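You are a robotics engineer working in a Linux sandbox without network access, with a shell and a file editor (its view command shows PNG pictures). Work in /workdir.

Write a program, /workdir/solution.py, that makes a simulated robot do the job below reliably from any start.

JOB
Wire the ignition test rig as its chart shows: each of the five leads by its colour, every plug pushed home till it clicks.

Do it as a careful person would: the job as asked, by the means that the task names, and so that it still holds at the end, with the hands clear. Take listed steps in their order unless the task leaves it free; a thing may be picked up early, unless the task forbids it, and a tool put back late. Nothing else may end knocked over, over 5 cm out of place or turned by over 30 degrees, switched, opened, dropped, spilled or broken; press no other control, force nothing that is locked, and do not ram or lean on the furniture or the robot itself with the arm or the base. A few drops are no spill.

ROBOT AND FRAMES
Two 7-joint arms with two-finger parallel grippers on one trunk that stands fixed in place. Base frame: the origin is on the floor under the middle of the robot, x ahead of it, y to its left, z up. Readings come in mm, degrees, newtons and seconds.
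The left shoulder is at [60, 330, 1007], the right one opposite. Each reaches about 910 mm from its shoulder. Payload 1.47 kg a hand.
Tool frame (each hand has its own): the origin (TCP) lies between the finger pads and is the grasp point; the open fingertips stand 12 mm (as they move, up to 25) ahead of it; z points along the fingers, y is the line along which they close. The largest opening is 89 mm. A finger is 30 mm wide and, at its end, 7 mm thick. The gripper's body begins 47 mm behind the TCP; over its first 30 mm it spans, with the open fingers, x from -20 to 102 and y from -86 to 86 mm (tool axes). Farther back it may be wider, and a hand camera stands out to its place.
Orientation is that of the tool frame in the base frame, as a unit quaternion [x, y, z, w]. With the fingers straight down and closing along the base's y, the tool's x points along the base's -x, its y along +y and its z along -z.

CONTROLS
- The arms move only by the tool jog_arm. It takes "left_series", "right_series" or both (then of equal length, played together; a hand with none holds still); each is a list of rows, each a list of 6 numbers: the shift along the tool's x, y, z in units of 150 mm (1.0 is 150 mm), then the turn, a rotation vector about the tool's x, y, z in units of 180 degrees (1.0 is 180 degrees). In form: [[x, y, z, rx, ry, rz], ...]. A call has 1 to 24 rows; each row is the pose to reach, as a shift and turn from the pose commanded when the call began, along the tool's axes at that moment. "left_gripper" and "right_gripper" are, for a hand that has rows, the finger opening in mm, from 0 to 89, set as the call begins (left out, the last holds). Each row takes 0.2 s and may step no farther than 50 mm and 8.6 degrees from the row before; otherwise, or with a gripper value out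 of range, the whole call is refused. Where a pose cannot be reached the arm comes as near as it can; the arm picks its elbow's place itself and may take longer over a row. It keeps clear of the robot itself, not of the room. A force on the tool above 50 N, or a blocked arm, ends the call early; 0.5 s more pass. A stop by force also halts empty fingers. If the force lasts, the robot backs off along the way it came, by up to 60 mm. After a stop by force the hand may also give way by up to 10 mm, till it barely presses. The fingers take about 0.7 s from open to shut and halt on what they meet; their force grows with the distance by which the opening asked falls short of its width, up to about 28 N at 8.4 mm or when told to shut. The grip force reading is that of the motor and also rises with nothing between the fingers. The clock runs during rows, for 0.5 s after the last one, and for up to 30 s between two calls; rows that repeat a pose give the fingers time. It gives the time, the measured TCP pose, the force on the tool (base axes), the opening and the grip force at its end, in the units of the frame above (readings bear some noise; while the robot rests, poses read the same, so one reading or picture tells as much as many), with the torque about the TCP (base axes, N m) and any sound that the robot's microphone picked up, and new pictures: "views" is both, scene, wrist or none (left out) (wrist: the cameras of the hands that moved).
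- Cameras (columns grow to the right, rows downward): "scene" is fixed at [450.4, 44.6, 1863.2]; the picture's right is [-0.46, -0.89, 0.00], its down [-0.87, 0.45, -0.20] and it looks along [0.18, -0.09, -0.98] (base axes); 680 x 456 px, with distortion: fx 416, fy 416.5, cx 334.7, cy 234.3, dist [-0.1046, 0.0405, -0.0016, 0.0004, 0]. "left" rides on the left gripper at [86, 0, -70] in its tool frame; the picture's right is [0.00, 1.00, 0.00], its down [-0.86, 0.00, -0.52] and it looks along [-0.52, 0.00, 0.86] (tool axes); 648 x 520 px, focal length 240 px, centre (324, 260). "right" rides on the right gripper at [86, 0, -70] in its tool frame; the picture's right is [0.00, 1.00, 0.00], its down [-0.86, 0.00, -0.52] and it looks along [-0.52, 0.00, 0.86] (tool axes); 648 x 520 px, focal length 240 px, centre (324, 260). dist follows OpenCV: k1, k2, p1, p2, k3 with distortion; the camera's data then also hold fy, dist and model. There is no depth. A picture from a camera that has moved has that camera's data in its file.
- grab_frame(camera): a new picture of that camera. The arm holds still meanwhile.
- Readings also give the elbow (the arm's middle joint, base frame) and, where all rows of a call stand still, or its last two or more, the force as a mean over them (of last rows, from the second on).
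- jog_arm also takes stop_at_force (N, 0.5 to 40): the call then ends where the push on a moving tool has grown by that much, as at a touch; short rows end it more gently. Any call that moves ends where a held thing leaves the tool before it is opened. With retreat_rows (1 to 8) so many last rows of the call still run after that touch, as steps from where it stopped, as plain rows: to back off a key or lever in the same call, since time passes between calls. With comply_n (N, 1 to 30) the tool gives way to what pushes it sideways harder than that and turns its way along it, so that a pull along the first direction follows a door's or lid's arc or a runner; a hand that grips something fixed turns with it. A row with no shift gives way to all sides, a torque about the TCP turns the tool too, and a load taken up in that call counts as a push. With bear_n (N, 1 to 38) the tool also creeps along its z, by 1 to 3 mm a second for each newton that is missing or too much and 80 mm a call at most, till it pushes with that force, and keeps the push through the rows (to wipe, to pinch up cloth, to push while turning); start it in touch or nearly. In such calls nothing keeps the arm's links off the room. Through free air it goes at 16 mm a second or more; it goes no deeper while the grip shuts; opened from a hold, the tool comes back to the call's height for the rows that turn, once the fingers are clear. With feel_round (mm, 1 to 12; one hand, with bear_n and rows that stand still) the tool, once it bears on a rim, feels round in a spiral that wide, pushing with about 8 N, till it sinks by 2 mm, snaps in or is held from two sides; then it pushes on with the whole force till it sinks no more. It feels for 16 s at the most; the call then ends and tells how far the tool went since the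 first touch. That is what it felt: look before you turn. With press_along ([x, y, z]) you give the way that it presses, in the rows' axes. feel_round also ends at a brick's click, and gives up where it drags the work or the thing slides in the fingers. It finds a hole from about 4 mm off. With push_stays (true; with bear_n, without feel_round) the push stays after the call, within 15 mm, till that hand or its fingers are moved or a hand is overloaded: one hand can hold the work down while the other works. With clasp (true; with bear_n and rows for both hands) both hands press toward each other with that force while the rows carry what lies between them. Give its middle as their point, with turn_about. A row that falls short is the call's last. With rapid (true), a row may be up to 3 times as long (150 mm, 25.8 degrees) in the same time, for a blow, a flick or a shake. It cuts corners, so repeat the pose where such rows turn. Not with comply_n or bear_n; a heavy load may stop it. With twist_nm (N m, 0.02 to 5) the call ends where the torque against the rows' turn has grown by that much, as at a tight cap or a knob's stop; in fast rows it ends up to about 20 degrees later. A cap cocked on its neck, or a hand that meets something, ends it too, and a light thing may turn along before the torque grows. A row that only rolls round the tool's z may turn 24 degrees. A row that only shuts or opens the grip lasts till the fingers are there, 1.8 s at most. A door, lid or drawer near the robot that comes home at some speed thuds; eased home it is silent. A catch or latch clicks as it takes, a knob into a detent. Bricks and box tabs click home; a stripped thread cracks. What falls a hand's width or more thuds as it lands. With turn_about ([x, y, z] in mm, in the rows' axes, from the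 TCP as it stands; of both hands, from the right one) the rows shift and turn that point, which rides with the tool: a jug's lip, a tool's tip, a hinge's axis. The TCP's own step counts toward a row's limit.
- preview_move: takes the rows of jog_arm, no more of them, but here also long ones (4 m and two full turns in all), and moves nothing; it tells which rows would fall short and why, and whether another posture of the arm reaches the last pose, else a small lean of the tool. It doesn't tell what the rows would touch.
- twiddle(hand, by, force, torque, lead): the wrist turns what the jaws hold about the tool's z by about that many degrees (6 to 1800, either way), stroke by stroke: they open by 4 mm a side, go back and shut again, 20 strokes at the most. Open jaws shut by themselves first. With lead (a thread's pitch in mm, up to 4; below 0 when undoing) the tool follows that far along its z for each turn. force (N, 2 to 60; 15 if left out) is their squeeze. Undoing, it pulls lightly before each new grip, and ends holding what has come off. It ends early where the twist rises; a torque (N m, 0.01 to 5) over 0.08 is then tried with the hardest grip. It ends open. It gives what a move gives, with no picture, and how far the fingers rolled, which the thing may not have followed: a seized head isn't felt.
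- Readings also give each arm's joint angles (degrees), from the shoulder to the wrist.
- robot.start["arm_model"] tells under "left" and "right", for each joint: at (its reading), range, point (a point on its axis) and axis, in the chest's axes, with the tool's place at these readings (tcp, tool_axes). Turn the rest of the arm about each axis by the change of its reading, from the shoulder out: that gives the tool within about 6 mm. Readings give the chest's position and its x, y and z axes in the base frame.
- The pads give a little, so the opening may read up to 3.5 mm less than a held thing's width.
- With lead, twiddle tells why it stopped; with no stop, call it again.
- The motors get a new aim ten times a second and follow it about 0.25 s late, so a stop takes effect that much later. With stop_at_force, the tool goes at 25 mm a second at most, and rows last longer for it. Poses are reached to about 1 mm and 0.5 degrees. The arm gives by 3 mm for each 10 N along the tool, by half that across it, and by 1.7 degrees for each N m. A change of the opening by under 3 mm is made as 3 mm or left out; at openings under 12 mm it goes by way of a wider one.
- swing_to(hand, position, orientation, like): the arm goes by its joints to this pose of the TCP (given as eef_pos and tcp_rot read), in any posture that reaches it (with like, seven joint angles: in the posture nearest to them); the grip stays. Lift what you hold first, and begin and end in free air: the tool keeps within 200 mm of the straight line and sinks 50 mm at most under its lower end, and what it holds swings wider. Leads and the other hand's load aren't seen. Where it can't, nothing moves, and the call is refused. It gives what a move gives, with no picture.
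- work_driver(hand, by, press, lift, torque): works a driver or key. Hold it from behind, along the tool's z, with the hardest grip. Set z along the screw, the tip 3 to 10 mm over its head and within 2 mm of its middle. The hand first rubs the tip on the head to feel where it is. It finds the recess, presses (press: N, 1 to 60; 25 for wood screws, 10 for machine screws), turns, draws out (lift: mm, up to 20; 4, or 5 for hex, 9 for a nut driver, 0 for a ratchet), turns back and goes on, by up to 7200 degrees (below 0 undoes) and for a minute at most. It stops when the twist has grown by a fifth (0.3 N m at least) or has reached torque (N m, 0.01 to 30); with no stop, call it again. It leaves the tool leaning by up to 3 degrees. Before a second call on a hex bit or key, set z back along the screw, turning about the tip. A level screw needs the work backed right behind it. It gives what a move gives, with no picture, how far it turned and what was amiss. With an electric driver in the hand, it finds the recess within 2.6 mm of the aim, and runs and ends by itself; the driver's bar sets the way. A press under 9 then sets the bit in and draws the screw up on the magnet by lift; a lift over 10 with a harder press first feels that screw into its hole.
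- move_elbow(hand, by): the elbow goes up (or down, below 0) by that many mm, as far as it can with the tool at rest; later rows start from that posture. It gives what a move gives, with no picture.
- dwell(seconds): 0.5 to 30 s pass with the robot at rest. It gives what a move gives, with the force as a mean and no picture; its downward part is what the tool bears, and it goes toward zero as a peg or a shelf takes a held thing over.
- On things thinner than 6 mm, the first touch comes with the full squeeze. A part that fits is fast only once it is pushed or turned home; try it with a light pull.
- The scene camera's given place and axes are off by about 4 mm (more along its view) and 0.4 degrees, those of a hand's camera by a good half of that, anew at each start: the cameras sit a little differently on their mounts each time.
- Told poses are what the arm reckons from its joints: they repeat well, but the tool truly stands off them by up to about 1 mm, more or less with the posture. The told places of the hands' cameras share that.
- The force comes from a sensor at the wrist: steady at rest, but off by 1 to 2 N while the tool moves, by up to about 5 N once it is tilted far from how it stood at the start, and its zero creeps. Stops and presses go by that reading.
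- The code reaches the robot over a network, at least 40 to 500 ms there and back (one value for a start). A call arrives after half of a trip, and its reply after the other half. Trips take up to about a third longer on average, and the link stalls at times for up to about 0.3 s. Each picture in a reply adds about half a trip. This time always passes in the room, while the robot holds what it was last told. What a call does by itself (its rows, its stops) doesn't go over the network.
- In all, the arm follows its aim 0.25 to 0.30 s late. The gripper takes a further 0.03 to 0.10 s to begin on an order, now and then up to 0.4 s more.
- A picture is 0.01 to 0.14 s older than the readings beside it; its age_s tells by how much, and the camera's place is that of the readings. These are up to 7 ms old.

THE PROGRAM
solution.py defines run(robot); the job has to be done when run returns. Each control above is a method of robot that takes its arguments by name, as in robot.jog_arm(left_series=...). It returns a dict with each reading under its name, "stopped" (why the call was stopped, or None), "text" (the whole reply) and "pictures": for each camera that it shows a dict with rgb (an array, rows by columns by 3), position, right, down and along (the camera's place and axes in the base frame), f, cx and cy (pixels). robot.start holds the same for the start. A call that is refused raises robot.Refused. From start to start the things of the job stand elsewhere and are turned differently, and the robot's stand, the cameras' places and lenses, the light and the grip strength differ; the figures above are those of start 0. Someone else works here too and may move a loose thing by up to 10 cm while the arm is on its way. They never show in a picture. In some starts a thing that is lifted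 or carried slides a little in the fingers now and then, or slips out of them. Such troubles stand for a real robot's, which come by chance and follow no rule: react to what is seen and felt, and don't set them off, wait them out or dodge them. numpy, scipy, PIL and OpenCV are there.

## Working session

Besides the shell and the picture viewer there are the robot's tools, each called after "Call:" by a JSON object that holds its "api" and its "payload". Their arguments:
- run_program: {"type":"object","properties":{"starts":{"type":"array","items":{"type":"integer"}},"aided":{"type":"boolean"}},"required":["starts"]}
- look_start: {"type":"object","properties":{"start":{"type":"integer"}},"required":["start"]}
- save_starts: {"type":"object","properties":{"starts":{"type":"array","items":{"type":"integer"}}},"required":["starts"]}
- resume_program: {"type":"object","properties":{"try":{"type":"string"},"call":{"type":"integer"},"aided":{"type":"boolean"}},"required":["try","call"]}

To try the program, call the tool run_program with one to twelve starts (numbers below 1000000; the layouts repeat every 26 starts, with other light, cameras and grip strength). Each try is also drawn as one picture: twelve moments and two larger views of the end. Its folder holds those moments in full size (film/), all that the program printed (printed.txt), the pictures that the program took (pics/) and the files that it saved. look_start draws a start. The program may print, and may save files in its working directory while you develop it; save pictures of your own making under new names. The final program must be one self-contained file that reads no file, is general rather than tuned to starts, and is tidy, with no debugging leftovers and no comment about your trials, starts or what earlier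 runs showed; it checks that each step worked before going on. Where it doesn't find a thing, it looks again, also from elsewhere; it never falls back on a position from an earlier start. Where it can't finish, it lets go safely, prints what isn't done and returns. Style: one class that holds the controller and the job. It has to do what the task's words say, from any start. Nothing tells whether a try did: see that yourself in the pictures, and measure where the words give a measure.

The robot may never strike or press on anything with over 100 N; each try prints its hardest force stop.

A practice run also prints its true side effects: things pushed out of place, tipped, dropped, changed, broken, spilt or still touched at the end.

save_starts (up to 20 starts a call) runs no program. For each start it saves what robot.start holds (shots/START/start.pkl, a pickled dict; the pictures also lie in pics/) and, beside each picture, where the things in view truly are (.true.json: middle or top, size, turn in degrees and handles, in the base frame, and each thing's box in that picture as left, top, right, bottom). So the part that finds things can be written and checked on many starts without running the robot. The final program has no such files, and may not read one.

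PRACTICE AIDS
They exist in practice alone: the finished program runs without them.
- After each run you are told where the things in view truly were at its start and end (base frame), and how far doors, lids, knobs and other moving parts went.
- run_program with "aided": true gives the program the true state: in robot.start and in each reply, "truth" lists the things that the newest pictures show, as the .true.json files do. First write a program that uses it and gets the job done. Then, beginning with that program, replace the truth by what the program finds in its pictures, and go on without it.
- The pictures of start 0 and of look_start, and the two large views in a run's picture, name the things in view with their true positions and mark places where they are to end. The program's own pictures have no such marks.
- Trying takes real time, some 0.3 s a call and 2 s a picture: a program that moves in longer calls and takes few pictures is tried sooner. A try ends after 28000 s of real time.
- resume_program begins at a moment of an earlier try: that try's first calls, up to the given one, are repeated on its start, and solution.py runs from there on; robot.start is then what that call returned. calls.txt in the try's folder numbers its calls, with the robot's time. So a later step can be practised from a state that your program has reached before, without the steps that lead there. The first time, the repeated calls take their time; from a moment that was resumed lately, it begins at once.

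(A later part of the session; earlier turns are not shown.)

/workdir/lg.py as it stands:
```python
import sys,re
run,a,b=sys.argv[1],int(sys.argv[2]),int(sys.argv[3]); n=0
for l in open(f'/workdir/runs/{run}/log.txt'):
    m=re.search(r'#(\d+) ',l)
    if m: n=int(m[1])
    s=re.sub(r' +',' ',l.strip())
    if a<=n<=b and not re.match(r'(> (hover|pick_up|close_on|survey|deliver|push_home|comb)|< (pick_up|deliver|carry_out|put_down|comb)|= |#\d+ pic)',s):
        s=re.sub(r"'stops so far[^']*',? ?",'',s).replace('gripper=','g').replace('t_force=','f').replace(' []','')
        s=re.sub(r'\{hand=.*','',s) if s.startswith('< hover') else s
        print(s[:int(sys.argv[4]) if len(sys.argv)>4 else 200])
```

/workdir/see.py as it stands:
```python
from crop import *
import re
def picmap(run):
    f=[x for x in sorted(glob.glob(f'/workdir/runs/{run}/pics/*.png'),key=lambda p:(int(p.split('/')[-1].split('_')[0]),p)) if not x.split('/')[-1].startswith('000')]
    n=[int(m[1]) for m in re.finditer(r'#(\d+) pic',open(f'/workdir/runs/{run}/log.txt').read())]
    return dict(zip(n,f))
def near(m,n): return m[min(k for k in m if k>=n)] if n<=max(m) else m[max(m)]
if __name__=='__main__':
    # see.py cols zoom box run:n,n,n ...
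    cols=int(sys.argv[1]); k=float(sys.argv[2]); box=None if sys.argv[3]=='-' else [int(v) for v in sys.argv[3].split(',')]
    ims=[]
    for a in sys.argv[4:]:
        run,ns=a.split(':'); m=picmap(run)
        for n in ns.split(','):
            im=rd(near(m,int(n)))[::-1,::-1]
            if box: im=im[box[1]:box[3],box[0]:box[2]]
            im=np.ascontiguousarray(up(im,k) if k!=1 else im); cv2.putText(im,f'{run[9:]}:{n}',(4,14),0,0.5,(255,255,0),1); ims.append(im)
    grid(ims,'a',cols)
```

Call:
{"api": "run_program", "payload": {"starts": [173,178,180,195,156,159,160,161,162,165,166,167]}}

```text
start 173: the program ran to its end; ended at 1113 s after 437 calls; force stops 0; side effects: none; picture: runs/030_start173/film.png
truly, at the start (base frame, mm): black lead middle [470.0, -1.0, 743.0]; black plug middle [458.0, 262.0, 746.0], turned 22.0 degrees; black plug middle [453.0, -271.0, 746.0], turned -174.0 degrees; blue lead middle [461.0, -114.0, 743.0]; blue plug middle [432.0, 130.0, 746.0], turned 10.0 degrees; blue plug middle [482.0, -361.0, 746.0], turned -174.0 degrees; red lead middle [609.0, 178.0, 744.0]; red plug middle [655.0, 398.0, 746.0], turned -13.0 degrees; red plug middle [551.0, -40.0, 747.0], turned -107.0 degrees; green lead middle [548.0, -159.0, 742.0]; green plug middle [563.0, 68.0, 746.0], turned -11.0 degrees; green plug middle [531.0, -386.0, 746.0], turned 176.0 degrees; yellow lead middle [579.0, 123.0, 743.0]; yellow plug middle [565.0, 315.0, 746.0], turned -2.0 degrees; yellow plug middle [601.0, -66.0, 746.0], turned 178.0 degrees
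truly, at the end (base frame, mm): black lead middle [569.0, -52.0, 755.0]; black plug middle [662.0, 75.0, 777.0], turned -92.0 degrees; black plug middle [662.0, -250.0, 777.0], turned 91.0 degrees; blue lead middle [575.0, -61.0, 754.0]; blue plug middle [662.0, 115.0, 777.0], turned -98.0 degrees; blue plug middle [662.0, -158.0, 777.0], turned -111.0 degrees; red lead middle [575.0, -141.0, 761.0]; red plug middle [662.0, -67.0, 777.0], turned 96.0 degrees; green lead middle [553.0, 119.0, 755.0]; green plug middle [662.0, 228.0, 777.0], turned 144.0 degrees; green plug middle [662.0, -3.0, 777.0], turned -98.0 degrees; yellow lead middle [563.0, 236.0, 758.0]; yellow plug middle [662.0, 320.0, 777.0], turned 142.0 degrees; yellow plug middle [662.0, 155.0, 776.0], turned -91.0 degrees; orange shop t-shirt middle [708.0, -616.0, 784.0], its own corners (two of the hem, then the upper outer ends) [[700.0, -523.0, 743.0], [726.0, -627.0, 742.0], [579.0, -536.0, 752.0], [767.0, -548.0, 741.0]], the middle of its top edge [676.0, -727.0, 745.0], 12% lying open
seated 10

start 178: the program ran to its end; ended at 1199 s after 434 calls; force stops 0; side effects: none; picture: runs/030_start178/film.png
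truly, at the start (base frame, mm): black lead middle [605.0, 73.0, 744.0]; black plug middle [552.0, 337.0, 746.0], turned -7.0 degrees; black plug middle [684.0, -187.0, 747.0], turned 5.0 degrees; blue lead middle [655.0, -78.0, 743.0]; blue plug middle [638.0, 160.0, 747.0], turned -166.0 degrees; blue plug middle [668.0, -320.0, 746.0], turned -179.0 degrees; red lead middle [603.0, 129.0, 742.0]; red plug middle [622.0, 354.0, 746.0], turned -5.0 degrees; red plug middle [584.0, -95.0, 746.0], turned 175.0 degrees; green lead middle [659.0, -174.0, 743.0]; green plug middle [683.0, 51.0, 746.0], turned -5.0 degrees; green plug middle [637.0, -400.0, 746.0], turned 178.0 degrees; yellow lead middle [655.0, 81.0, 743.0]; yellow plug middle [642.0, 275.0, 746.0], turned 1.0 degrees; yellow plug middle [655.0, -112.0, 747.0], turned -30.0 degrees
truly, at the end (base frame, mm): black lead middle [602.0, -103.0, 763.0]; black plug middle [712.0, 75.0, 777.0], turned -93.0 degrees; black plug middle [712.0, -250.0, 777.0], turned 89.0 degrees; blue lead middle [600.0, -22.0, 754.0]; blue plug middle [712.0, 115.0, 777.0], turned 99.0 degrees; blue plug middle [712.0, -158.0, 776.0], turned -94.0 degrees; red lead middle [606.0, -182.0, 754.0]; red plug middle [712.0, -294.0, 777.0], turned 152.0 degrees; red plug middle [712.0, -67.0, 777.0], turned 91.0 degrees; green lead middle [638.0, 93.0, 754.0]; green plug middle [712.0, 228.0, 777.0], turned -93.0 degrees; green plug middle [712.0, -3.0, 777.0], turned -90.0 degrees; yellow lead middle [654.0, 196.0, 765.0]; yellow plug middle [712.0, 320.0, 777.0], turned 151.0 degrees; yellow plug middle [712.0, 155.0, 777.0], turned -93.0 degrees
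seated 10

start 180: the program ran to its end; ended at 1375 s after 486 calls; force stops 0; side effects: none; picture: runs/030_start180/film.png
truly, at the start (base frame, mm): black lead middle [507.0, -82.0, 742.0]; black plug middle [454.0, 187.0, 746.0], turned 11.0 degrees; black plug middle [557.0, -352.0, 746.0], turned -169.0 degrees; blue lead middle [481.0, -255.0, 742.0]; blue plug middle [469.0, -7.0, 746.0], turned 2.0 degrees; blue plug middle [491.0, -503.0, 746.0], turned -178.0 degrees; red lead middle [586.0, 80.0, 742.0]; red plug middle [616.0, 303.0, 746.0], turned -9.0 degrees; red plug middle [554.0, -143.0, 746.0], turned 165.0 degrees; green lead middle [579.0, -267.0, 744.0]; green plug middle [541.0, -43.0, 747.0], turned -173.0 degrees; green plug middle [595.0, -494.0, 746.0], turned -174.0 degrees; yellow lead middle [599.0, -66.0, 744.0]; yellow plug middle [557.0, 124.0, 746.0], turned -169.0 degrees; yellow plug middle [637.0, -257.0, 746.0], turned -168.0 degrees
truly, at the end (base frame, mm): black lead middle [544.0, -174.0, 753.0]; black plug middle [662.0, -25.0, 777.0], turned 109.0 degrees; black plug middle [662.0, -350.0, 776.0], turned 147.0 degrees; blue lead middle [546.0, -124.0, 755.0]; blue plug middle [662.0, 15.0, 777.0], turned 154.0 degrees; blue plug middle [662.0, -258.0, 776.0], turned -109.0 degrees; red lead middle [554.0, -268.0, 763.0]; red plug middle [662.0, -167.0, 777.0], turned 89.0 degrees; red plug middle [662.0, -394.0, 776.0], turned -89.0 degrees; green lead middle [552.0, 16.0, 758.0]; green plug middle [662.0, 128.0, 777.0], turned 93.0 degrees; green plug middle [662.0, -103.0, 777.0], turned 156.0 degrees; yellow lead middle [563.0, 134.0, 758.0]; yellow plug middle [662.0, 220.0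, 776.0], turned 93.0 degrees; yellow plug middle [662.0, 55.0, 776.0], turned -91.0 degrees
seated 10

start 195: the program ran to its end; ended at 1160 s after 409 calls; force stops 0; side effects: none; picture: runs/030_start195/film.png
truly, at the start (base frame, mm): black lead middle [570.0, 70.0, 746.0]; black plug middle [613.0, 334.0, 746.0], turned -27.0 degrees; black plug middle [566.0, -201.0, 746.0], turned 174.0 degrees; blue lead middle [606.0, -124.0, 744.0]; blue plug middle [553.0, 116.0, 747.0], turned 5.0 degrees; blue plug middle [681.0, -359.0, 746.0], turned 15.0 degrees; red lead middle [600.0, 193.0, 744.0]; red plug middle [642.0, 412.0, 746.0], turned -4.0 degrees; red plug middle [569.0, -28.0, 747.0], turned -152.0 degrees; green lead middle [613.0, -106.0, 742.0]; green plug middle [635.0, 117.0, 746.0], turned 2.0 degrees; green plug middle [589.0, -330.0, 746.0], turned -176.0 degrees; yellow lead middle [676.0, 157.0, 743.0]; yellow plug middle [687.0, 351.0, 746.0], turned -4.0 degrees; yellow plug middle [663.0, -37.0, 746.0], turned 176.0 degrees
truly, at the end (base frame, mm): black lead middle [606.0, -82.0, 756.0]; black plug middle [712.0, 75.0, 777.0], turned 92.0 degrees; black plug middle [712.0, -250.0, 777.0], turned -91.0 degrees; blue lead middle [607.0, -6.0, 754.0]; blue plug middle [712.0, 115.0, 777.0], turned -93.0 degrees; blue plug middle [712.0, -158.0, 777.0], turned 95.0 degrees; red lead middle [608.0, -166.0, 757.0]; red plug middle [712.0, -67.0, 777.0], turned 91.0 degrees; red plug middle [712.0, -294.0, 777.0], turned 114.0 degrees; green lead middle [603.0, 109.0, 754.0]; green plug middle [712.0, 228.0, 777.0], turned -114.0 degrees; green plug middle [712.0, -2.0, 776.0], turned -111.0 degrees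; yellow lead middle [649.0, 203.0, 758.0]; yellow plug middle [712.0, 320.0, 777.0], turned -96.0 degrees; yellow plug middle [712.0, 155.0, 777.0], turned -91.0 degrees
seated 10

start 156: the program ran to its end; ended at 1155 s after 387 calls; force stops 0; side effects: none; picture: runs/030_start156/film.png
truly, at the start (base frame, mm): black lead middle [558.0, 85.0, 742.0]; black plug middle [546.0, 359.0, 746.0], turned 2.0 degrees; black plug middle [568.0, -189.0, 746.0], turned -178.0 degrees; blue lead middle [679.0, -78.0, 742.0]; blue plug middle [689.0, 170.0, 746.0], turned -3.0 degrees; blue plug middle [667.0, -326.0, 746.0], turned 177.0 degrees; red lead middle [612.0, 133.0, 742.0]; red plug middle [611.0, 359.0, 746.0], turned 0.0 degrees; red plug middle [611.0, -92.0, 746.0], turned 180.0 degrees; green lead middle [634.0, -244.0, 743.0]; green plug middle [709.0, -34.0, 746.0], turned 74.0 degrees; green plug middle [610.0, -467.0, 746.0], turned 176.0 degrees; yellow lead middle [643.0, 2.0, 743.0]; yellow plug middle [641.0, 195.0, 746.0], turned -7.0 degrees; yellow plug middle [669.0, -190.0, 746.0], turned -175.0 degrees
truly, at the end (base frame, mm): black lead middle [590.0, -133.0, 753.0]; black plug middle [712.0, 25.0, 777.0], turned 93.0 degrees; black plug middle [712.0, -300.0, 776.0], turned -174.0 degrees; blue lead middle [611.0, -76.0, 751.0]; blue plug middle [712.0, 65.0, 777.0], turned -95.0 degrees; blue plug middle [712.0, -208.0, 777.0], turned 107.0 degrees; red lead middle [603.0, -229.0, 757.0]; red plug middle [712.0, -117.0, 776.0], turned -160.0 degrees; red plug middle [712.0, -344.0, 776.0], turned -94.0 degrees; green lead middle [611.0, 80.0, 759.0]; green plug middle [712.0, 178.0, 777.0],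 turned 123.0 degrees; green plug middle [712.0, -53.0, 777.0], turned -172.0 degrees; yellow lead middle [614.0, 185.0, 756.0]; yellow plug middle [712.0, 270.0, 777.0], turned 160.0 degrees; yellow plug middle [712.0, 105.0, 777.0], turned -124.0 degrees
seated 10

start 159: the program ran to its end; ended at 1132 s after 399 calls; force stops 0; side effects: none; picture: runs/030_start159/film.png
truly, at the start (base frame, mm): black lead middle [421.0, 65.0, 742.0]; black plug middle [433.0, 339.0, 746.0], turned -3.0 degrees; black plug middle [407.0, -209.0, 746.0], turned 177.0 degrees; blue lead middle [460.0, -100.0, 742.0]; blue plug middle [444.0, 148.0, 746.0], turned -2.0 degrees; blue plug middle [486.0, -348.0, 746.0], turned -174.0 degrees; red lead middle [472.0, 230.0, 742.0]; red plug middle [438.0, 453.0, 746.0], turned 8.0 degrees; red plug middle [504.0, 7.0, 746.0], turned -172.0 degrees; green lead middle [554.0, -88.0, 742.0]; green plug middle [539.0, 139.0, 746.0], turned 3.0 degrees; green plug middle [568.0, -315.0, 746.0], turned -177.0 degrees; yellow lead middle [572.0, 183.0, 743.0]; yellow plug middle [571.0, 378.0, 746.0], turned 0.0 degrees; yellow plug middle [571.0, -11.0, 746.0], turned 180.0 degrees
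truly, at the end (base frame, mm): black lead middle [490.0, -82.0, 754.0]; black plug middle [612.0, 75.0, 777.0], turned 97.0 degrees; black plug middle [612.0, -250.0, 776.0], turned 141.0 degrees; blue lead middle [495.0, -21.0, 758.0]; blue plug middle [612.0, 115.0, 776.0], turned 128.0 degrees; blue plug middle [612.0, -158.0, 777.0], turned -94.0 degrees; red lead middle [503.0, -178.0, 756.0]; red plug middle [612.0, -67.0, 777.0], turned -119.0 degrees; red plug middle [612.0, -294.0, 776.0], turned -148.0 degrees; green lead middle [502.0, 110.0, 756.0]; green plug middle [612.0, 228.0, 777.0], turned -163.0 degrees; green plug middle [612.0, -3.0, 777.0], turned -94.0 degrees; yellow lead middle [514.0, 230.0, 757.0]; yellow plug middle [612.0, 320.0, 777.0], turned -107.0 degrees; yellow plug middle [612.0, 155.0, 777.0], turned -93.0 degrees; orange shop t-shirt middle [658.0, -617.0, 784.0], its own corners (two of the hem, then the upper outer ends) [[650.0, -523.0, 743.0], [676.0, -627.0, 742.0], [529.0, -536.0, 752.0], [717.0, -548.0, 741.0]], the middle of its top edge [626.0, -727.0, 745.0], 12% lying open
seated 10

start 160: the program ran to its end; ended at 1004 s after 357 calls; force stops 0; side effects: none; picture: runs/030_start160/film.png
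truly, at the start (base frame, mm): black lead middle [502.0, 69.0, 742.0]; black plug middle [472.0, 342.0, 746.0], turned 6.0 degrees; black plug middle [537.0, -203.0, 746.0], turned -173.0 degrees; blue lead middle [563.0, -57.0, 742.0]; blue plug middle [575.0, 191.0, 746.0], turned -3.0 degrees; blue plug middle [549.0, -305.0, 746.0], turned 177.0 degrees; red lead middle [510.0, 225.0, 743.0]; red plug middle [489.0, 447.0, 746.0], turned 8.0 degrees; red plug middle [453.0, 23.0, 747.0], turned -136.0 degrees; green lead middle [515.0, -111.0, 744.0]; green plug middle [563.0, 110.0, 746.0], turned -6.0 degrees; green plug middle [504.0, -335.0, 746.0], turned 11.0 degrees; yellow lead middle [623.0, 160.0, 743.0]; yellow plug middle [640.0, 354.0, 746.0], turned -5.0 degrees; yellow plug middle [605.0, -34.0, 746.0], turned 175.0 degrees
truly, at the end (base frame, mm): black lead middle [545.0, -73.0, 752.0]; black plug middle [662.0, 75.0, 776.0], turned 97.0 degrees; blue lead middle [571.0, 6.0, 752.0]; blue plug middle [662.0, 115.0, 777.0], turned 94.0 degrees; blue plug middle [662.0, -158.0, 776.0], turned -148.0 degrees; red lead middle [567.0, -209.0, 762.0]; red plug middle [662.0, -67.0, 777.0], turned 95.0 degrees; red plug middle [662.0, -294.0, 777.0], turned -134.0 degrees; green lead middle [555.0, 125.0, 761.0]; green plug middle [662.0, 228.0, 777.0], turned 68.0 degrees; green plug middle [662.0, -3.0, 777.0], turned 21.0 degrees; yellow lead middle [567.0, 222.0, 757.0]; yellow plug middle [662.0, 320.0, 777.0], turned -95.0 degrees; yellow plug middle [662.0, 155.0, 776.0], turned -91.0 degrees; orange shop t-shirt middle [708.0, -616.0, 784.0], its own corners (two of the hem, then the upper outer ends) [[700.0, -523.0, 743.0], [726.0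, -627.0, 742.0], [579.0, -536.0, 752.0], [767.0, -548.0, 741.0]], the middle of its top edge [676.0, -727.0, 745.0], 12% lying open
seated 10

start 161: the program ran to its end; ended at 1096 s after 411 calls; force stops 0; side effects: none; picture: runs/030_start161/film.png
truly, at the start (base frame, mm): black lead middle [430.0, 34.0, 742.0]; black plug middle [433.0, 309.0, 746.0], turned -1.0 degrees; black plug middle [424.0, -240.0, 746.0], turned 179.0 degrees; blue lead middle [395.0, -101.0, 742.0]; blue plug middle [386.0, 147.0, 746.0], turned 2.0 degrees; blue plug middle [402.0, -349.0, 746.0], turned -178.0 degrees; red lead middle [521.0, -58.0, 742.0]; red plug middle [505.0, 165.0, 746.0], turned -6.0 degrees; red plug middle [549.0, -278.0, 746.0], turned -178.0 degrees; green lead middle [563.0, -147.0, 743.0]; green plug middle [526.0, 77.0, 747.0], turned 95.0 degrees; green plug middle [589.0, -373.0, 746.0], turned -172.0 degrees; yellow lead middle [531.0, -3.0, 743.0]; yellow plug middle [576.0, 187.0, 746.0], turned -14.0 degrees; yellow plug middle [491.0, -193.0, 746.0], turned 176.0 degrees
truly, at the end (base frame, mm): black lead middle [489.0, -189.0, 754.0]; black plug middle [612.0, -25.0, 776.0], turned 104.0 degrees; black plug middle [612.0, -350.0, 776.0], turned 170.0 degrees; blue lead middle [497.0, -122.0, 754.0]; blue plug middle [612.0, 15.0, 776.0], turned -175.0 degrees; blue plug middle [612.0, -258.0, 776.0], turned -151.0 degrees; red lead middle [531.0, -258.0, 754.0]; red plug middle [612.0, -167.0, 777.0], turned -88.0 degrees; red plug middle [612.0, -394.0, 776.0], turned -169.0 degrees; green lead middle [539.0, -36.0, 760.0]; green plug middle [612.0, 128.0, 777.0], turned 106.0 degrees; green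 plug middle [612.0, -103.0, 776.0], turned -142.0 degrees; yellow lead middle [514.0, 131.0, 756.0]; yellow plug middle [612.0, 220.0, 777.0], turned -118.0 degrees; yellow plug middle [612.0, 55.0, 776.0], turned -102.0 degrees; orange shop t-shirt middle [658.0, -716.0, 784.0], its own corners (two of the hem, then the upper outer ends) [[650.0, -623.0, 743.0], [676.0, -727.0, 742.0], [529.0, -636.0, 752.0], [717.0, -648.0, 741.0]], the middle of its top edge [626.0, -827.0, 745.0], 12% lying open
seated 10

start 162: the program ran to its end; ended at 1184 s after 480 calls; force stops 0; side effects: none; picture: runs/030_start162/film.png
truly, at the start (base frame, mm): black lead middle [485.0, 78.0, 742.0]; black plug middle [467.0, 334.0, 746.0], turned -18.0 degrees; black plug middle [527.0, -177.0, 746.0], turned 170.0 degrees; blue lead middle [467.0, -39.0, 743.0]; blue plug middle [507.0, 199.0, 746.0], turned 3.0 degrees; blue plug middle [435.0, -281.0, 746.0], turned 173.0 degrees; red lead middle [553.0, 127.0, 742.0]; red plug middle [553.0, 352.0, 746.0], turned 0.0 degrees; red plug middle [551.0, -99.0, 746.0], turned 180.0 degrees; green lead middle [607.0, -118.0, 743.0]; green plug middle [638.0, 104.0, 746.0], turned 6.0 degrees; green plug middle [581.0, -341.0, 746.0], turned 174.0 degrees; yellow lead middle [612.0, 70.0, 743.0]; yellow plug middle [584.0, 260.0, 746.0], turned 9.0 degrees; yellow plug middle [641.0, -120.0, 746.0], turned -179.0 degrees
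truly, at the end (base frame, mm): black lead middle [540.0, -81.0, 754.0]; black plug middle [662.0, 75.0, 777.0], turned -124.0 degrees; black plug middle [662.0, -250.0, 777.0], turned -131.0 degrees; blue lead middle [547.0, -12.0, 755.0]; blue plug middle [662.0, 115.0, 777.0], turned 93.0 degrees; blue plug middle [662.0, -158.0, 777.0], turned -92.0 degrees; red lead middle [584.0, -138.0, 764.0]; red plug middle [662.0, -67.0, 777.0], turned -98.0 degrees; red plug middle [662.0, -294.0, 777.0], turned 153.0 degrees; green lead middle [557.0, 102.0, 762.0]; green plug middle [662.0, 228.0, 777.0], turned 90.0 degrees; green plug middle [662.0, -3.0, 777.0], turned -90.0 degrees; yellow lead middle [564.0, 230.0, 757.0]; yellow plug middle [662.0, 320.0, 777.0], turned 148.0 degrees; yellow plug middle [662.0, 155.0, 777.0], turned -96.0 degrees; orange shop t-shirt middle [708.0, -617.0, 784.0], its own corners (two of the hem, then the upper outer ends) [[700.0, -523.0, 743.0], [726.0, -627.0, 742.0], [579.0, -536.0, 752.0], [767.0, -548.0, 741.0]], the middle of its top edge [676.0, -727.0, 745.0], 12% lying open
seated 10

start 165: the program ran to its end; ended at 1554 s after 486 calls; force stops 0; side effects: none; picture: runs/030_start165/film.png
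truly, at the start (base frame, mm): black lead middle [543.0, 8.0, 742.0]; black plug middle [565.0, 282.0, 746.0], turned -5.0 degrees; black plug middle [519.0, -265.0, 746.0], turned 175.0 degrees; blue lead middle [456.0, -71.0, 742.0]; blue plug middle [439.0, 177.0, 746.0], turned 0.0 degrees; blue plug middle [475.0, -319.0, 746.0], turned -177.0 degrees; red lead middle [468.0, 99.0, 743.0]; red plug middle [493.0, 324.0, 746.0], turned -8.0 degrees; red plug middle [439.0, -124.0, 747.0], turned -105.0 degrees; green lead middle [580.0, -107.0, 742.0]; green plug middle [568.0, 120.0, 746.0], turned 3.0 degrees; green plug middle [590.0, -334.0, 746.0], turned -177.0 degrees; yellow lead middle [647.0, 151.0, 743.0]; yellow plug middle [646.0, 346.0, 746.0], turned 0.0 degrees; yellow plug middle [646.0, -43.0, 746.0], turned 180.0 degrees
truly, at the end (base frame, mm): black lead middle [540.0, -137.0, 753.0]; black plug middle [662.0, 25.0, 777.0], turned -94.0 degrees; black plug middle [662.0, -300.0, 777.0], turned 175.0 degrees; blue lead middle [548.0, -60.0, 755.0]; blue plug middle [662.0, 65.0, 777.0], turned 108.0 degrees; blue plug middle [662.0, -208.0, 776.0], turned 137.0 degrees; red lead middle [554.0, -228.0, 757.0]; red plug middle [662.0, -117.0, 777.0], turned 93.0 degrees; red plug middle [662.0, -344.0, 777.0], turned 124.0 degrees; green lead middle [554.0, 60.0, 756.0]; green plug middle [662.0, 178.0, 777.0], turned 160.0 degrees; green plug middle [662.0, -53.0, 777.0], turned -114.0 degrees; yellow lead middle [570.0, 165.0, 757.0]; yellow plug middle [662.0, 270.0, 777.0], turned 107.0 degrees; yellow plug middle [662.0, 105.0, 777.0], turned -93.0 degrees
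seated 10

start 166: the program ran to its end; ended at 1334 s after 496 calls; force stops 0; side effects: none; picture: runs/030_start166/film.png
truly, at the start (base frame, mm): black lead middle [563.0, 46.0, 742.0]; black plug middle [574.0, 320.0, 746.0], turned -2.0 degrees; black plug middle [550.0, -228.0, 746.0], turned 178.0 degrees; blue lead middle [505.0, -115.0, 742.0]; blue plug middle [489.0, 133.0, 746.0], turned 3.0 degrees; blue plug middle [519.0, -363.0, 746.0], turned -177.0 degrees; red lead middle [606.0, 250.0, 743.0]; red plug middle [660.0, 469.0, 746.0], turned -14.0 degrees; red plug middle [548.0, 32.0, 747.0], turned -169.0 degrees; green lead middle [590.0, -95.0, 743.0]; green plug middle [638.0, 124.0, 747.0], turned 72.0 degrees; green plug middle [580.0, -319.0, 746.0], turned -178.0 degrees; yellow lead middle [617.0, 142.0, 743.0]; yellow plug middle [593.0, 334.0, 747.0], turned 99.0 degrees; yellow plug middle [623.0, -53.0, 746.0], turned 179.0 degrees
truly, at the end (base frame, mm): black lead middle [584.0, 5.0, 757.0]; black plug middle [662.0, 125.0, 777.0], turned 89.0 degrees; black plug middle [662.0, -200.0, 777.0], turned -143.0 degrees; blue lead middle [547.0, 25.0, 753.0]; blue plug middle [662.0, 165.0, 777.0], turned 148.0 degrees; blue plug middle [662.0, -108.0, 777.0], turned 148.0 degrees; red lead middle [554.0, -122.0, 756.0]; red plug middle [662.0, -17.0, 777.0], turned 91.0 degrees; red plug middle [662.0, -244.0, 777.0], turned -92.0 degrees; green lead middle [556.0, 150.0, 753.0]; green plug middle [662.0, 278.0, 777.0], turned -94.0 degrees; green plug middle [662.0, 47.0, 777.0], turned -138.0 degrees; yellow lead middle [592.0, 242.0, 762.0]; yellow plug middle [662.0, 370.0, 777.0], turned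 94.0 degrees; yellow plug middle [662.0, 205.0, 777.0], turned 102.0 degrees; orange shop t-shirt middle [708.0, -566.0, 784.0], its own corners (two of the hem, then the upper outer ends) [[700.0, -473.0, 743.0], [726.0, -577.0, 742.0], [579.0, -486.0, 752.0], [767.0, -498.0, 741.0]], the middle of its top edge [676.0, -677.0, 745.0], 12% lying open
seated 10

start 167: the program ran to its end; ended at 1074 s after 358 calls; force stops 0; side effects: none; picture: runs/030_start167/film.png
truly, at the start (base frame, mm): black lead middle [528.0, -68.0, 742.0]; black plug middle [500.0, 204.0, 746.0], turned 6.0 degrees; black plug middle [559.0, -341.0, 746.0], turned -175.0 degrees; blue lead middle [555.0, -172.0, 743.0]; blue plug middle [588.0, 72.0, 746.0], turned -6.0 degrees; blue plug middle [523.0, -416.0, 746.0], turned 173.0 degrees; red lead middle [537.0, -19.0, 743.0]; red plug middle [559.0, 205.0, 746.0], turned 176.0 degrees; red plug middle [489.0, -239.0, 746.0], turned 165.0 degrees; green lead middle [645.0, -181.0, 743.0]; green plug middle [659.0, 45.0, 746.0], turned 106.0 degrees; green plug middle [647.0, -409.0, 746.0], turned -179.0 degrees; yellow lead middle [638.0, 52.0, 743.0]; yellow plug middle [626.0, 245.0, 746.0], turned 1.0 degrees; yellow plug middle [658.0, -141.0, 746.0], turned -173.0 degrees
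truly, at the end (base frame, mm): black lead middle [543.0, -176.0, 752.0]; black plug middle [662.0, -25.0, 777.0], turned 93.0 degrees; black plug middle [662.0, -350.0, 776.0], turned -145.0 degrees; blue lead middle [548.0, -124.0, 756.0]; blue plug middle [662.0, 15.0, 776.0], turned -88.0 degrees; blue plug middle [662.0, -258.0, 777.0], turned 89.0 degrees; red lead middle [557.0, -286.0, 755.0]; red plug middle [662.0, -394.0, 777.0], turned 94.0 degrees; red plug middle [662.0, -167.0, 776.0], turned 93.0 degrees; green lead middle [556.0, 8.0, 756.0]; green plug middle [662.0, 128.0, 777.0], turned -77.0 degrees; green plug middle [662.0, -103.0, 777.0], turned 87.0 degrees; yellow lead middle [564.0, 131.0, 756.0]; yellow plug middle [662.0, 220.0, 777.0], turned -121.0 degrees; yellow plug middle [662.0, 55.0, 776.0], turned -102.0 degrees
seated 10
```

```bash
cd /workdir; for r in 030_start173 030_start160; do grep "pic" runs/$r/log.txt | tail -4 | tr -d '\n'; echo; done; python3 summ.py '030_*' -b | cut -c1-170 | grep -v "z19.1.* OK" | sed 's/TAKE\[0\] TAKE\[1\].*TAKE\[9\]/TAKEALL/' | head -130
```

```text
    #432 pic left    #433 pic right    #435 pic left    #436 pic right
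    #352 pic left    #353 pic right    #355 pic left    #356 pic right
== 030_start156 t 1155 | seated 10
  #137 green(-234,-215,-54 q0.85 c[0, 0, 0]) r>1 H:q0.87 z19.1 DOWN
  #214 red(-119,-52,-76 q0.82 c[0, 35, 112]) r>9 H:q0.83 G21 c[0, 57] z22.8 DOWN
  #269 CHECK_SEATS [] [ 1. 0.8 0.5 0.2 0.5 0.2 inf -0.2 0.5 0. ]
  #294 CHECK_SEATS [] [ 0.5 0.5 0. 0. 0. -0.5 0. -0.5 0. -0.5] TAKEALL [ 0. 0.2 -0.5 -0.2 0.5 0. 0
== 030_start159 t 1132 | seated 10
  #52 yellow(-63,3,-61 q0.86 c[31, 0, 0]) r>2 H:q0.89 G4 c[11, 88] z23. DOWN
  #126 red(-121,-3,-81 q0.72 c[0, 29, 45]) r>9 H:q0.67 G21 c[3, 44] z22.6 DOWN
  #219 CHECK_SEATS [] [0. 0.8 0. inf 1.5 0. inf inf 1.5 0.5]
  #226 red(-211,49,83 q0.85 c[86, 0, 0]) l>6 H:q0.87 c[0, 98] z22.3 t-1.5 t-0.4 feel OK
  #251 blue(-186,125,79 q0.84 c[48, 43, 0]) l>3 H:q0.88 G21 c[0, 79] z22.6 DOWN +El
  #306 CHECK_SEATS [] [-0.5 0.2 -0.2 0.5 0.5 0. -0.5 0.2 1.5 1. ] TAKEALL [0. 0.5 0. 0.8 2. 0.5 0.
== 030_start160 t 1004 | seated 10
  #73 blue(-100,177,87 q0.68 c[42, 75, 63]) l>3 H:q0.72 G13 z19.1 DOWN
  #209 green(-126,93,68 q0.83 c[93, 21, 0]) l>1 H:q0.84 c[23, 143] NOGRIP
  #264 CHECK_SEATS [] [ 0. 0.2 0. -0.2 1. 0. 0. 0. 1. 0.5] TAKEALL [1. 0.8 0.5 0.2 1. 0.5 1. 0.2 1
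== 030_start161 t 1096 | seated 10
  #53 green(-62,-161,-69 q0.79 c[229, 20, 0]) r>5 H:q0.87 c[22, 175] NOGRIP
  #122 CHECK_SEATS [] [-0.5 0. -0.5 inf inf inf inf inf inf inf] +El
  #131 green(-180,-37,-63 q0.85 c[0, 12, 0]) r>5 H:q0.87 G13 z22. DOWN
  #186 red(-135,68,80 q0.82 c[0, 0, 20]) l>6 H:q0.87 c[0, 14] z22.9 slack DOWN slack
  #204 red(-102,-4,54 q0.75 c[30, 0, 0]) l>6 H:q0.74 G21 z19.1 DOWN slack
  #318 CHECK_SEATS [] [0.5 1.2 0.2 0.5 1. 0.2 0. 0. 1. 0.5] TAKEALL [0. 0.5 0. 0.2 1. 0.2 0. 0. 1.
== 030_start162 t 1184 | seated 10
  #52 yellow(-72,-5,-66 q0.82 c[67, 19, 0]) r>2 H:q0.88 c[11, 69] z23.1 t9.6 t9.6 t9.6 feel MISS DOWN
  #80 yellow(-104,146,-32 q0.86 c[0, 0, 0]) l>2 H:q0.88 G-13 z21.8 LOST slack
  #94 yellow(-120,154,-31 q0.86 c[35, 14, 4]) l>2 H:q0.88 G13 z19.1 DOWN
  #129 blue(-214,201,92 q0.85 c[9, 0, 0]) l>3 H:q0.88 c[0, 35] z22.5 t-2.4 t-2.4 feel OK
  #194 black(-208,202,90 q0.79 c[56, 66, 0]) l>4 H:q0.79 G21 z19.1 DOWN +El
  #268 CHECK_SEATS [] [ 0. inf -0.2 0. 0.5 inf inf 0.2 1. 0. ]
  #295 green(-136,178,-14 q0.78 c[111, 32, 0]) l>1 H:q0.85 G21 z19.1 DOWN
  #330 green(-120,-158,-74 q0.67 c[0, 59, 60]) r>5 H:q0.69 G21 c[1, 32] z23.3 DOWN slack
  #349 green(-105,-41,-48 q0.83 c[0, 0, 0]) r>5 H:q0.86 z22.5 slack DOWN slack +Er
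  #387 CHECK_SEATS [] [ 0. 0. -0.2 -0.2 0.5 -0.5 0.5 0. 0.5 0. ] TAKEALL [ 0. 0. -0.2 0. 0.5 0. 0.
== 030_start165 t 1554 | seated 10
  #33 yellow(-28,380,89 q0.85 c[0, 0, 0]) l>0 HOIST H:q0.88 L5 z20.6 t-0.7 OK
  #94 black(-125,212,79 q0.74 c[0, 0, 0]) l>4 H:q0.85 z19.1 slack DOWN slack
  #152 REPLUG [8] TAKE[8] POP t-2.6 t-3.2 OK
  #179 CHECK_SEATS [] [ 0. inf -0.2 -0.2 inf inf inf -0.8 1. inf]
  #186 black(-228,60,48 q0.82 c[0, 0, 0]) r>4 H:q0.82 z15.8 t-2.4 OK slack
  #209 green(-110,155,85 q0.74 c[53, 28, 2]) l>1 H:q0.79 G4 z19.1 DOWN
  #244 green(-98,-176,-78 q0.78 c[0, 3, 40]) r>5 H:q0.76 G21 z15.5 DOWN
  #279 CHECK_SEATS [] [ 0. 0.5 -0.2 0. 0.5 inf inf -0.8 0. inf]
  #286 green(-209,-70,-75 q0.83 c[0, 19, 36]) r>5 H:q0.85 G-13 c[19, 67] z22.9 t-4.0 OK
  #326 red(-186,68,93 q0.81 c[136, 3, 0]) l>6 H:q0.84 G-13 c[13, 168] NOGRIP
  #338 red(-188,68,94 q0.81 c[127, 10, 0]) l>6 H:q0.86 c[12, 153] NOGRIP
  #368 CHECK_SEATS [] [-0.1 0.6 -0.1 0.1 0.4 -0.6 inf -0.6 0.4 -0.6]
  #393 CHECK_SEATS [] [-0.1 0.9 0.1 0.1 1.4 -0.4 -0.6 -0.4 0.4 -0.1] TAKEALL [ 0. 0.5 0. 0.5 1.5 0
== 030_start166 t 1334 | seated 10
  #33 red(-125,-27,-105 q0.81 c[0, 1, 12]) r>9 HOIST H:q0.84 G13 c[5, 96] z23.1 DOWN
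  #70 green(-105,-168,-72 q0.84 c[39, 65, 0]) r>5 H:q0.88 G21 c[0, 18] z22.9 DOWN
  #86 green(-102,-22,-54 q0.85 c[31, 32, 0]) r>5 H:q0.87 G21 z19.1 DOWN
  #121 yellow(-50,-112,-92 q0.84 c[0, 0, 0]) l>2 HOIST H:q0.89 L5 z20.6 t-0.1 OK
  #183 black(-109,216,80 q0.75 c[6, 0, 0]) l>4 H:q0.86 c[7, 56] z23. slack DOWN slack
  #255 CHECK_SEATS [] [0. 0.5 0. inf inf 0. 0. inf 1. 0. ]
  #262 black(-75,136,44 q0.57 c[144, 65, 0]) l>4 H:q0.70 G-13 c[183, 4]
  #283 CHECK_SEATS [] [ 0. 0.2 0. inf inf -0.2 0. inf 1. 0. ]
  #306 CHECK_SEATS [] [-0.5 -0.2 -0.8 inf inf -0.2 -0.5 inf 1. 0.5]
  #313 blue(-166,68,98 q0.81 c[30, 50, 99]) l>3 H:q0.86 G4 c[13, 129] z23. DOWN
  #368 black(-64,156,74 q0.74 c[36, 0, 0]) l>4 H:q0.78 L-5 G21 z20.6 DOWN
  #403 CHECK_SEATS [] [ 0.5 0.5 0. -0.2 0.5 0. -0.5 -0.2 1. 0. ] TAKEALL [0. 0.5 0. 0.5 1. 0.2 0.5
== 030_start167 t 1074 | seated 10
  #33 yellow(-48,331,92 q0.86 c[0, 0, 0]) l>0 HOIST H:q0.89 L-5 z20.6 t3.3 t1.2 feel OK
  #117 black(-116,-252,-85 q0.76 c[12, 0, 0]) r>8 HOIST H:q0.82 c[0, 34] z22.1 t-1.7 OK
  #199 red(-183,-149,-91 q0.69 c[0, 16, 9]) r>9 H:q0.69 c[80, 0]
  #204 red(-116,286,68 q0.69 c[88, 112, 0]) l>6 HOIST H:q0.69 G21 z19.1 DOWN SHORT#216 slack SHORT#220 slack +El
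  #265 CHECK_SEATS [] [ 0. 0.5 -0.2 0. 0.5 -0.2 0.5 0.2 1. 0. ] TAKEALL [ 0. 0.2 -0.5 0. 0.5 -0.2 
== 030_start173 t 1112 | seated 10
  #33 red(-123,-51,-99 q0.81 c[0, 0, 0]) r>9 H:q0.84 G21 c[9, 132] z22.5 DOWN
  #109 red(-119,82,90 q0.82 c[48, 13, 0]) l>6 H:q0.87 c[17, 20] NOGRIP
  #121 red(-119,82,90 q0.83 c[49, 11, 0]) l>6 H:q0.86 G4 z22.9 DOWN
  #175 green(-154,-161,-86 q0.83 c[38, 0, 0]) r>5 H:q0.87 c[0, 39] z22.9 slack DOWN slack
  #193 green(-115,-108,-66 q0.84 c[0, 0, 0]) r>5 H:q0.79 G13 z19.1 DOWN slack
  #251 REPLUG [1] TAKE[1] POP t-1.7 t-1.7 OK slack
  #277 CHECK_SEATS [] [0.5 0.8 0. 0. inf inf 0.5 0. inf 0. ]
  #344 CHECK_SEATS [] [ 0. 0.2 0.2 0. 0.5 -0.2 0.5 0. 1.5 1.5] TAKEALL [0.5 1. 0.2 0.2 0.5 0. 0.5 
== 030_start178 t 1199 | seated 10
  #33 blue(-85,144,106 q0.81 c[46, 0, 0]) l>3 H:q0.87 G13 c[0, 136] z22.7 DOWN
  #68 green(-79,-177,-98 q0.80 c[0, 11, 123]) r>5 H:q0.87 G21 c[0, 25] z22.4 DOWN
  #184 red(-103,339,85 q0.85 c[0, 0, 0]) l>6 HOIST H:q0.87 z23. SHORT#196 slack DOWN +El
  < survey []
  < survey []
  < survey []
  #270 CHECK_SEATS [] [ 0.5 0.2 -0.5 0.2 0.5 -0.5 0. -0.2 inf -0.5]
  < survey []
  #299 CHECK_SEATS [] [ 0. 0. -0.8 -0.2 0. -0.2 0.5 0. inf -0.5]
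  #306 black(-212,382,84 q0.77 c[0, 0, 0]) l>8 H:q0.83 z19.1 DOWN
  #341 CHECK_SEATS [] [ 0. 0.2 -0.5 0. 0.5 -0.8 -0.5 -0.2 0.5 0. ] TAKEALL [ 0.5 0.2 -0.2 0. 0.5 -
== 030_start180 t 1375 | seated 10
  #53 yellow(-98,-5,-67 q0.86 c[130, 16, 0]) r>2 H:q0.89 G21 c[0, 18]  o0.0 NOGRIP
  #66 yellow(-97,-4,-69 q0.86 c[95, 19, 0]) r>2 H:q0.89 G13 c[1, 31]  o0.0 NOGRIP
  #79 red(-120,-53,-99 q0.83 c[0, 14, 128]) r>9 H:q0.84 G21 z19.1 DOWN
  #114 red(-145,-94,-101 q0.82 c[4, 0, 7]) r>9 H:q0.86 G4 c[7, 56] z22.8 DOWN
  #130 red(-86,-21,-92 q0.83 c[0, 0, 0]) r>9 H:q0.84 G13 c[3, 124]  o0.0 NOGRIP
  #181 green(-80,75,89 q0.79 c[0, 1, 107]) l>1 H:q0.79 G21 c[0, 20]  o0.0 NOGRIP
  #232 green(-75,-373,-90 q0.79 c[0, 3, 0]) r>5 HOIST H:q0.86 z16. t-1.6 OK +El +Er
  #277 red(-98,-30,-86 q0.82 c[0, 0, 0]) r>9 HOIST H:q0.78 c[12, 49]  o11.6 NOGRIP
  #290 red(-102,-31,-86 q0.82 c[0, 0, 0]) r>9 HOIST H:q0.82 G4 z16. DOWN
  #308 red(-118,-312,4 q0.80 c[0, 0, 0]) r>9 H:q0.83 z19.1 t4.6X t10.2 t10.8 MISS DOWN
  #340 red(-205,39,68 q0.84 c[0, 0, 0]) l>6 H:q0.86 G-13 z16. t-2.8 t-4.2 feel t-1.3 OK
  #375 red(-120,-324,7 q0.81 c[0, 0, 0]) r>9 H:q0.83 G-13 z16. t0.2 OK
  #393 CHECK_SEATS [] [-0.5 0.8 -0.2 0. 0. -0.5 0. -0.2 0.5 0.5] TAKEALL [ 0. 0.5 -0.2 0. 0.5 -0.5
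== 030_start195 t 1160 | seated 10
  #91 yellow(-73,2,-62 q0.87 c[71, 26, 0]) r>2 H:q0.89 G21 z21.4 DOWN
  #107 yellow(-186,64,-60 q0.86 c[0, 0, 0]) r>2 H:q0.89 z19.1 DOWN
  #123 green(-90,100,91 q0.77 c[33, 1, 0]) l>1 H:q0.88 NOGRIP
  #244 green(-85,97,98 q0.65 c[43, 49, 21]) l>1 H:q0.69 G-13 c[54, 108] z22.3 t0.1X t6.1 OK
  #290 CHECK_SEATS [] [ 0. 0.2 -0.2 0.2 0.5 inf 0. -0.2 0.5 0. ]
  #316 CHECK_SEATS [] [-0.5 0.2 -0.5 0.2 1. -0.2 0. -0.2 1. 0. ] TAKEALL [0. 0.5 0. 0. 0.5 0.2 0.5
```

```bash
cd /workdir; python3 see.py 2 1 - 030_start173:432,433 030_start160:352,353; python3 lg.py 030_start178 184 206 210 | grep -v "^[<>] \(rise\|slacken\)"
```

```text
#184 t467 l [-149.2 189.8 240.1 4.6 -0.5 0.1] F[-0.4, -0.4, -0.6] o24.0 | r [-150.4 -190. 240.6 -5. -0. 0.2] F[-0.4, 0.2, -0.2] o23.5 g24.0 g24.0
< survey [red(-103,339,85 q0.85 c[0, 0, 0]) red(-156,-104,-85 q0.80 c[0, 22, 103]) black(-135,324,71 q0.73 c[0, 0, 0])]
> carry_out [{plug=red(-103,339,85 q0.85 c[0, 0, 0]) hand=left socket=6 path=[[-208. 215. 620. 0. 65. 0.] [-208. 145. 450. 0. 50. 0.] [-208. -40. 265. 0. 30. 0.]] cost=30.6 chore=17.6}]
#187 t472 l [-103.8 333.1 102.7 85.1 -0.1 -0.1] F[0.4, 0.0, 0.2] o24.0 | r [-322.9 -432.1 260.5 -10.1 0.1 -0.3] F[-0.2, 0.5, 0.0] o23.5 g24.0 g24.0
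< hover [red(-104,339,86 q0.87 c[0, 0, 0]) 
#189 t474 l [-104.1 333.3 45.1 86.1 -0.1 -0.1] F[0.2, -0.4, -0.2] o24.0 g24.0
#190 t476 l [-102.8 333. 29.6 86.1 -0.1 -0.1] F[0.3, -0.2, 0.4] o24.0 f2.5
#191 t477 l [-102.8 333. 29.6 86.1 -0.1 -0.1] F[0.0, -0.5, 0.3] o24.0
#192 t479 l [-103.3 332.9 29.5 86.1 -0.1 -0.1] F[-0.1, -0.2, 0.4] o12.7 g0.0
< close_on [-6. 0. 23.]
#193 t493 l [-140.4 284.1 316.8 0.1 17.6 0.2] F[-0.4, 0.0, -0.6] o12.7 f6
#194 t514 l [-209.8 145.3 450.4 -0.2 50.4 -0.3] F[-0.3, 0.3, -0.8] o12.7 f6
#195 t533 l [-129.6 -65. 109.9 0.6 2.5 -26.7] F[0.2, 0.1, -0.4] o12.7 f6
#196 t535 l [-128.9 -65.8 111.2 0.6 2.5 -26.7] F[-0.1, 0.0, 0.0] o12.7 f6 ['left hand out of reach, approached as far as the arm can: row 1 (row 1: joint 3, 7 at its end (1 is at the shoulder); short by 9.0 mm 
> put_down [left [-6. 0. 23.] {middle=[-88. -80. 6.5] yaw=0.0 cost=1.7}]
#197 t540 l [-93.9 -80.5 37.8 -0. -0.2 0.1] F[0.2, -0.1, 0.2] o12.7 f6
#198 t543 l [-93.6 -80. 28.9 -0. -0.2 0.1] F[-0.3, -0.7, 0.7] o12.7 f3
#199 t545 l [-93.6 -80. 28.9 -0. -0.2 0.1] F[-0.1, -0.5, 0.3] o21.6 g22.0
#200 t550 l [-93.4 -80. 115. -0. -0.2 0.1] F[0.2, -0.3, 0.1] o21.6 f4
#201 t552 l [-93.5 -80.1 115. -0. -0.2 0.1] F[-0.1, -0.5, -0.3] o88.8 g89.0
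#202 t559 l [-116.6 28.4 219.7 -0.1 -0.1 0.1] F[-0.2, -0.4, 0.3] o88.8 f4
#203 t562 l [-149.7 189.4 239.6 5. 0.2 -0.1] F[-0.1, -0.4, 0.1] o23.5 | r [-150.3 -189.4 240.6 -5. 0.1 0.1] F[-0.3, 0.5, -0.3] o23.5 g24.0 g24.0
> spread_elbow [left]
#204 t564 l [-285.3 245.4 289.3 0.1 -0. 0. ] F[-0.2, -0.6, -0.1] o23.5 hand=left
< spread_elbow None
#205 t566 l [-149.7 190.5 240.6 5.2 0. 0.3] F[0.0, -0.4, 0.1] o23.5 g24.0
```

View /workdir/v/a.png

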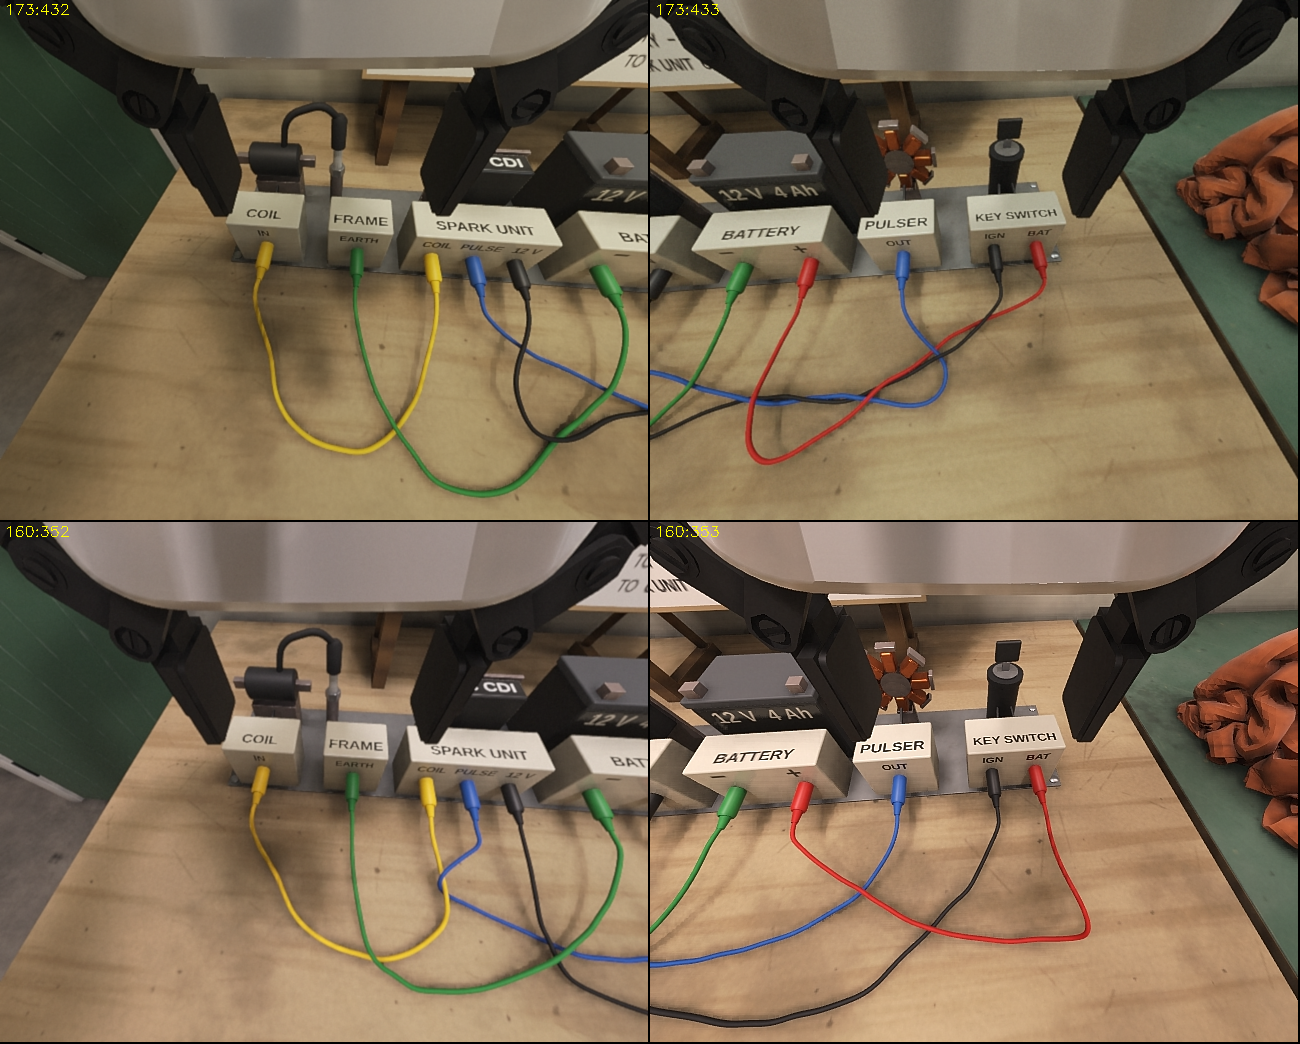

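```bash
cd /workdir; python3 lg.py 030_start178 205 306 200 | grep "carry_out\|survey\|draw_out\|deliver\|replug\|thud" | cut -c1-230; python3 lg.py 030_start180 53 66 200 | grep -v "^[<>] \(rise\|slacken\)"; python3 offl.py 030_start178:185,207,230,258,307 030_start180:54
```

```text
< survey [red(-89,-79,-2 q0.81 c[0, 0, 0]) red(-182,220,78 q0.81 c[0, 0, 0]) black(-135,323,78 q0.75 c[0, 0, 0])]
> carry_out [{plug=red(-89,-79,-2 q0.81 c[0, 0, 0]) hand=right socket=9 path=[] cost=27.5 chore=6.8}]
< survey [red(-194,52,98 q0.83 c[0, 0, 0]) black(-135,322,78 q0.74 c[0, 0, 0])]
> carry_out [{plug=red(-194,52,98 q0.83 c[0, 0, 0]) hand=left socket=6 path=[] cost=7.9 chore=0.0}]
< survey [black(-135,322,78 q0.75 c[0, 0, 0])]
> carry_out [{plug=black(-135,322,78 q0.75 c[0, 0, 0]) hand=left socket=4 path=[] cost=42.4 chore=30.0}]
< survey
< survey
< survey
< survey
> replug [4]
< replug None
#53 t114 l [-150.1 189.5 239.9 5. 0.2 0.2] F[-0.3, 0.0, 0.0] o23.6 | r [-149.8 -190. 239.8 -5.1 -0.1 0.2] F[-0.4, -0.2, -0.4] o23.6 g24.0 g24.0
< survey [red(-119,-54,-98 q0.83 c[0, 15, 124]) red(-59,388,81 q0.81 c[0, 0, 0]) yellow(-98,-5,-67 q0.86 c[130, 16, 0]) green(-130,42,106 q0.85 c[229, 0, 0]) green(-77,-405,-83 q0.80 c[0, 0, 0]) blue(
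> carry_out [{plug=yellow(-98,-5,-67 q0.86 c[130, 16, 0]) hand=right socket=2 path=[] cost=10.8 chore=0.0}]
#56 t120 l [-274.5 506.6 256.2 10. 0.1 0.3] F[-0.2, -0.2, 0.0] o23.6 | r [-100.9 0.2 103.5 -66.9 0.3 0. ] F[-0.2, -0.3, 0.0] o23.6 g24.0 g24.0
< hover [yellow(-99,-6,-67 q0.89 c[137, 32, 0]) 
#58 t122 r [-90.6 -26.2 44.5 -66.9 0.3 0. ] F[-0.5, 0.0, 0.0] o23.6 g24.0
#59 t125 r [-90. -24.3 29.5 -66.9 -0.3 -0.1] F[-0.3, 0.0, -0.1] o23.6 f2.5
#60 t127 r [-90.1 -24.3 29.5 -66.9 -0.3 -0.1] F[-0.5, 0.0, -0.2] o23.6
#61 t128 r [-89.3 -23.5 33.4 -66.9 -0.4 0.2] F[-0.1, -0.2, 5.8] o0.0 g0.0
#62 t130 r [-89.5 -23.4 33.7 -66.9 -0.5 0.1] F[-0.4, 0.0, -0.2] o23.9 g24.0
#63 t135 r [-90.3 -25. 110.5 -66.9 -0.5 0.1] F[-0.1, -0.1, 0.0] o23.9 f4
#64 t137 r [-90.3 -25. 110.4 -66.9 -0.5 0.1] F[0.0, -0.1, 0.0] o88.7 g89.0
#65 t143 r [-114. -89.9 220.6 -66.9 0.1 -0.1] F[-0.3, -0.1, 0.0] o88.7 f4
< close_on None
#66 t146 l [-150.1 189.7 242. 5. -0. -0.3] F[0.0, 0.0, -0.2] o23.6 | r [-149.8 -189.9 239.5 -5.4 -0. 0.3] F[-0.6, 0.0, -0.1] o23.6 g24.0 g24.0
```

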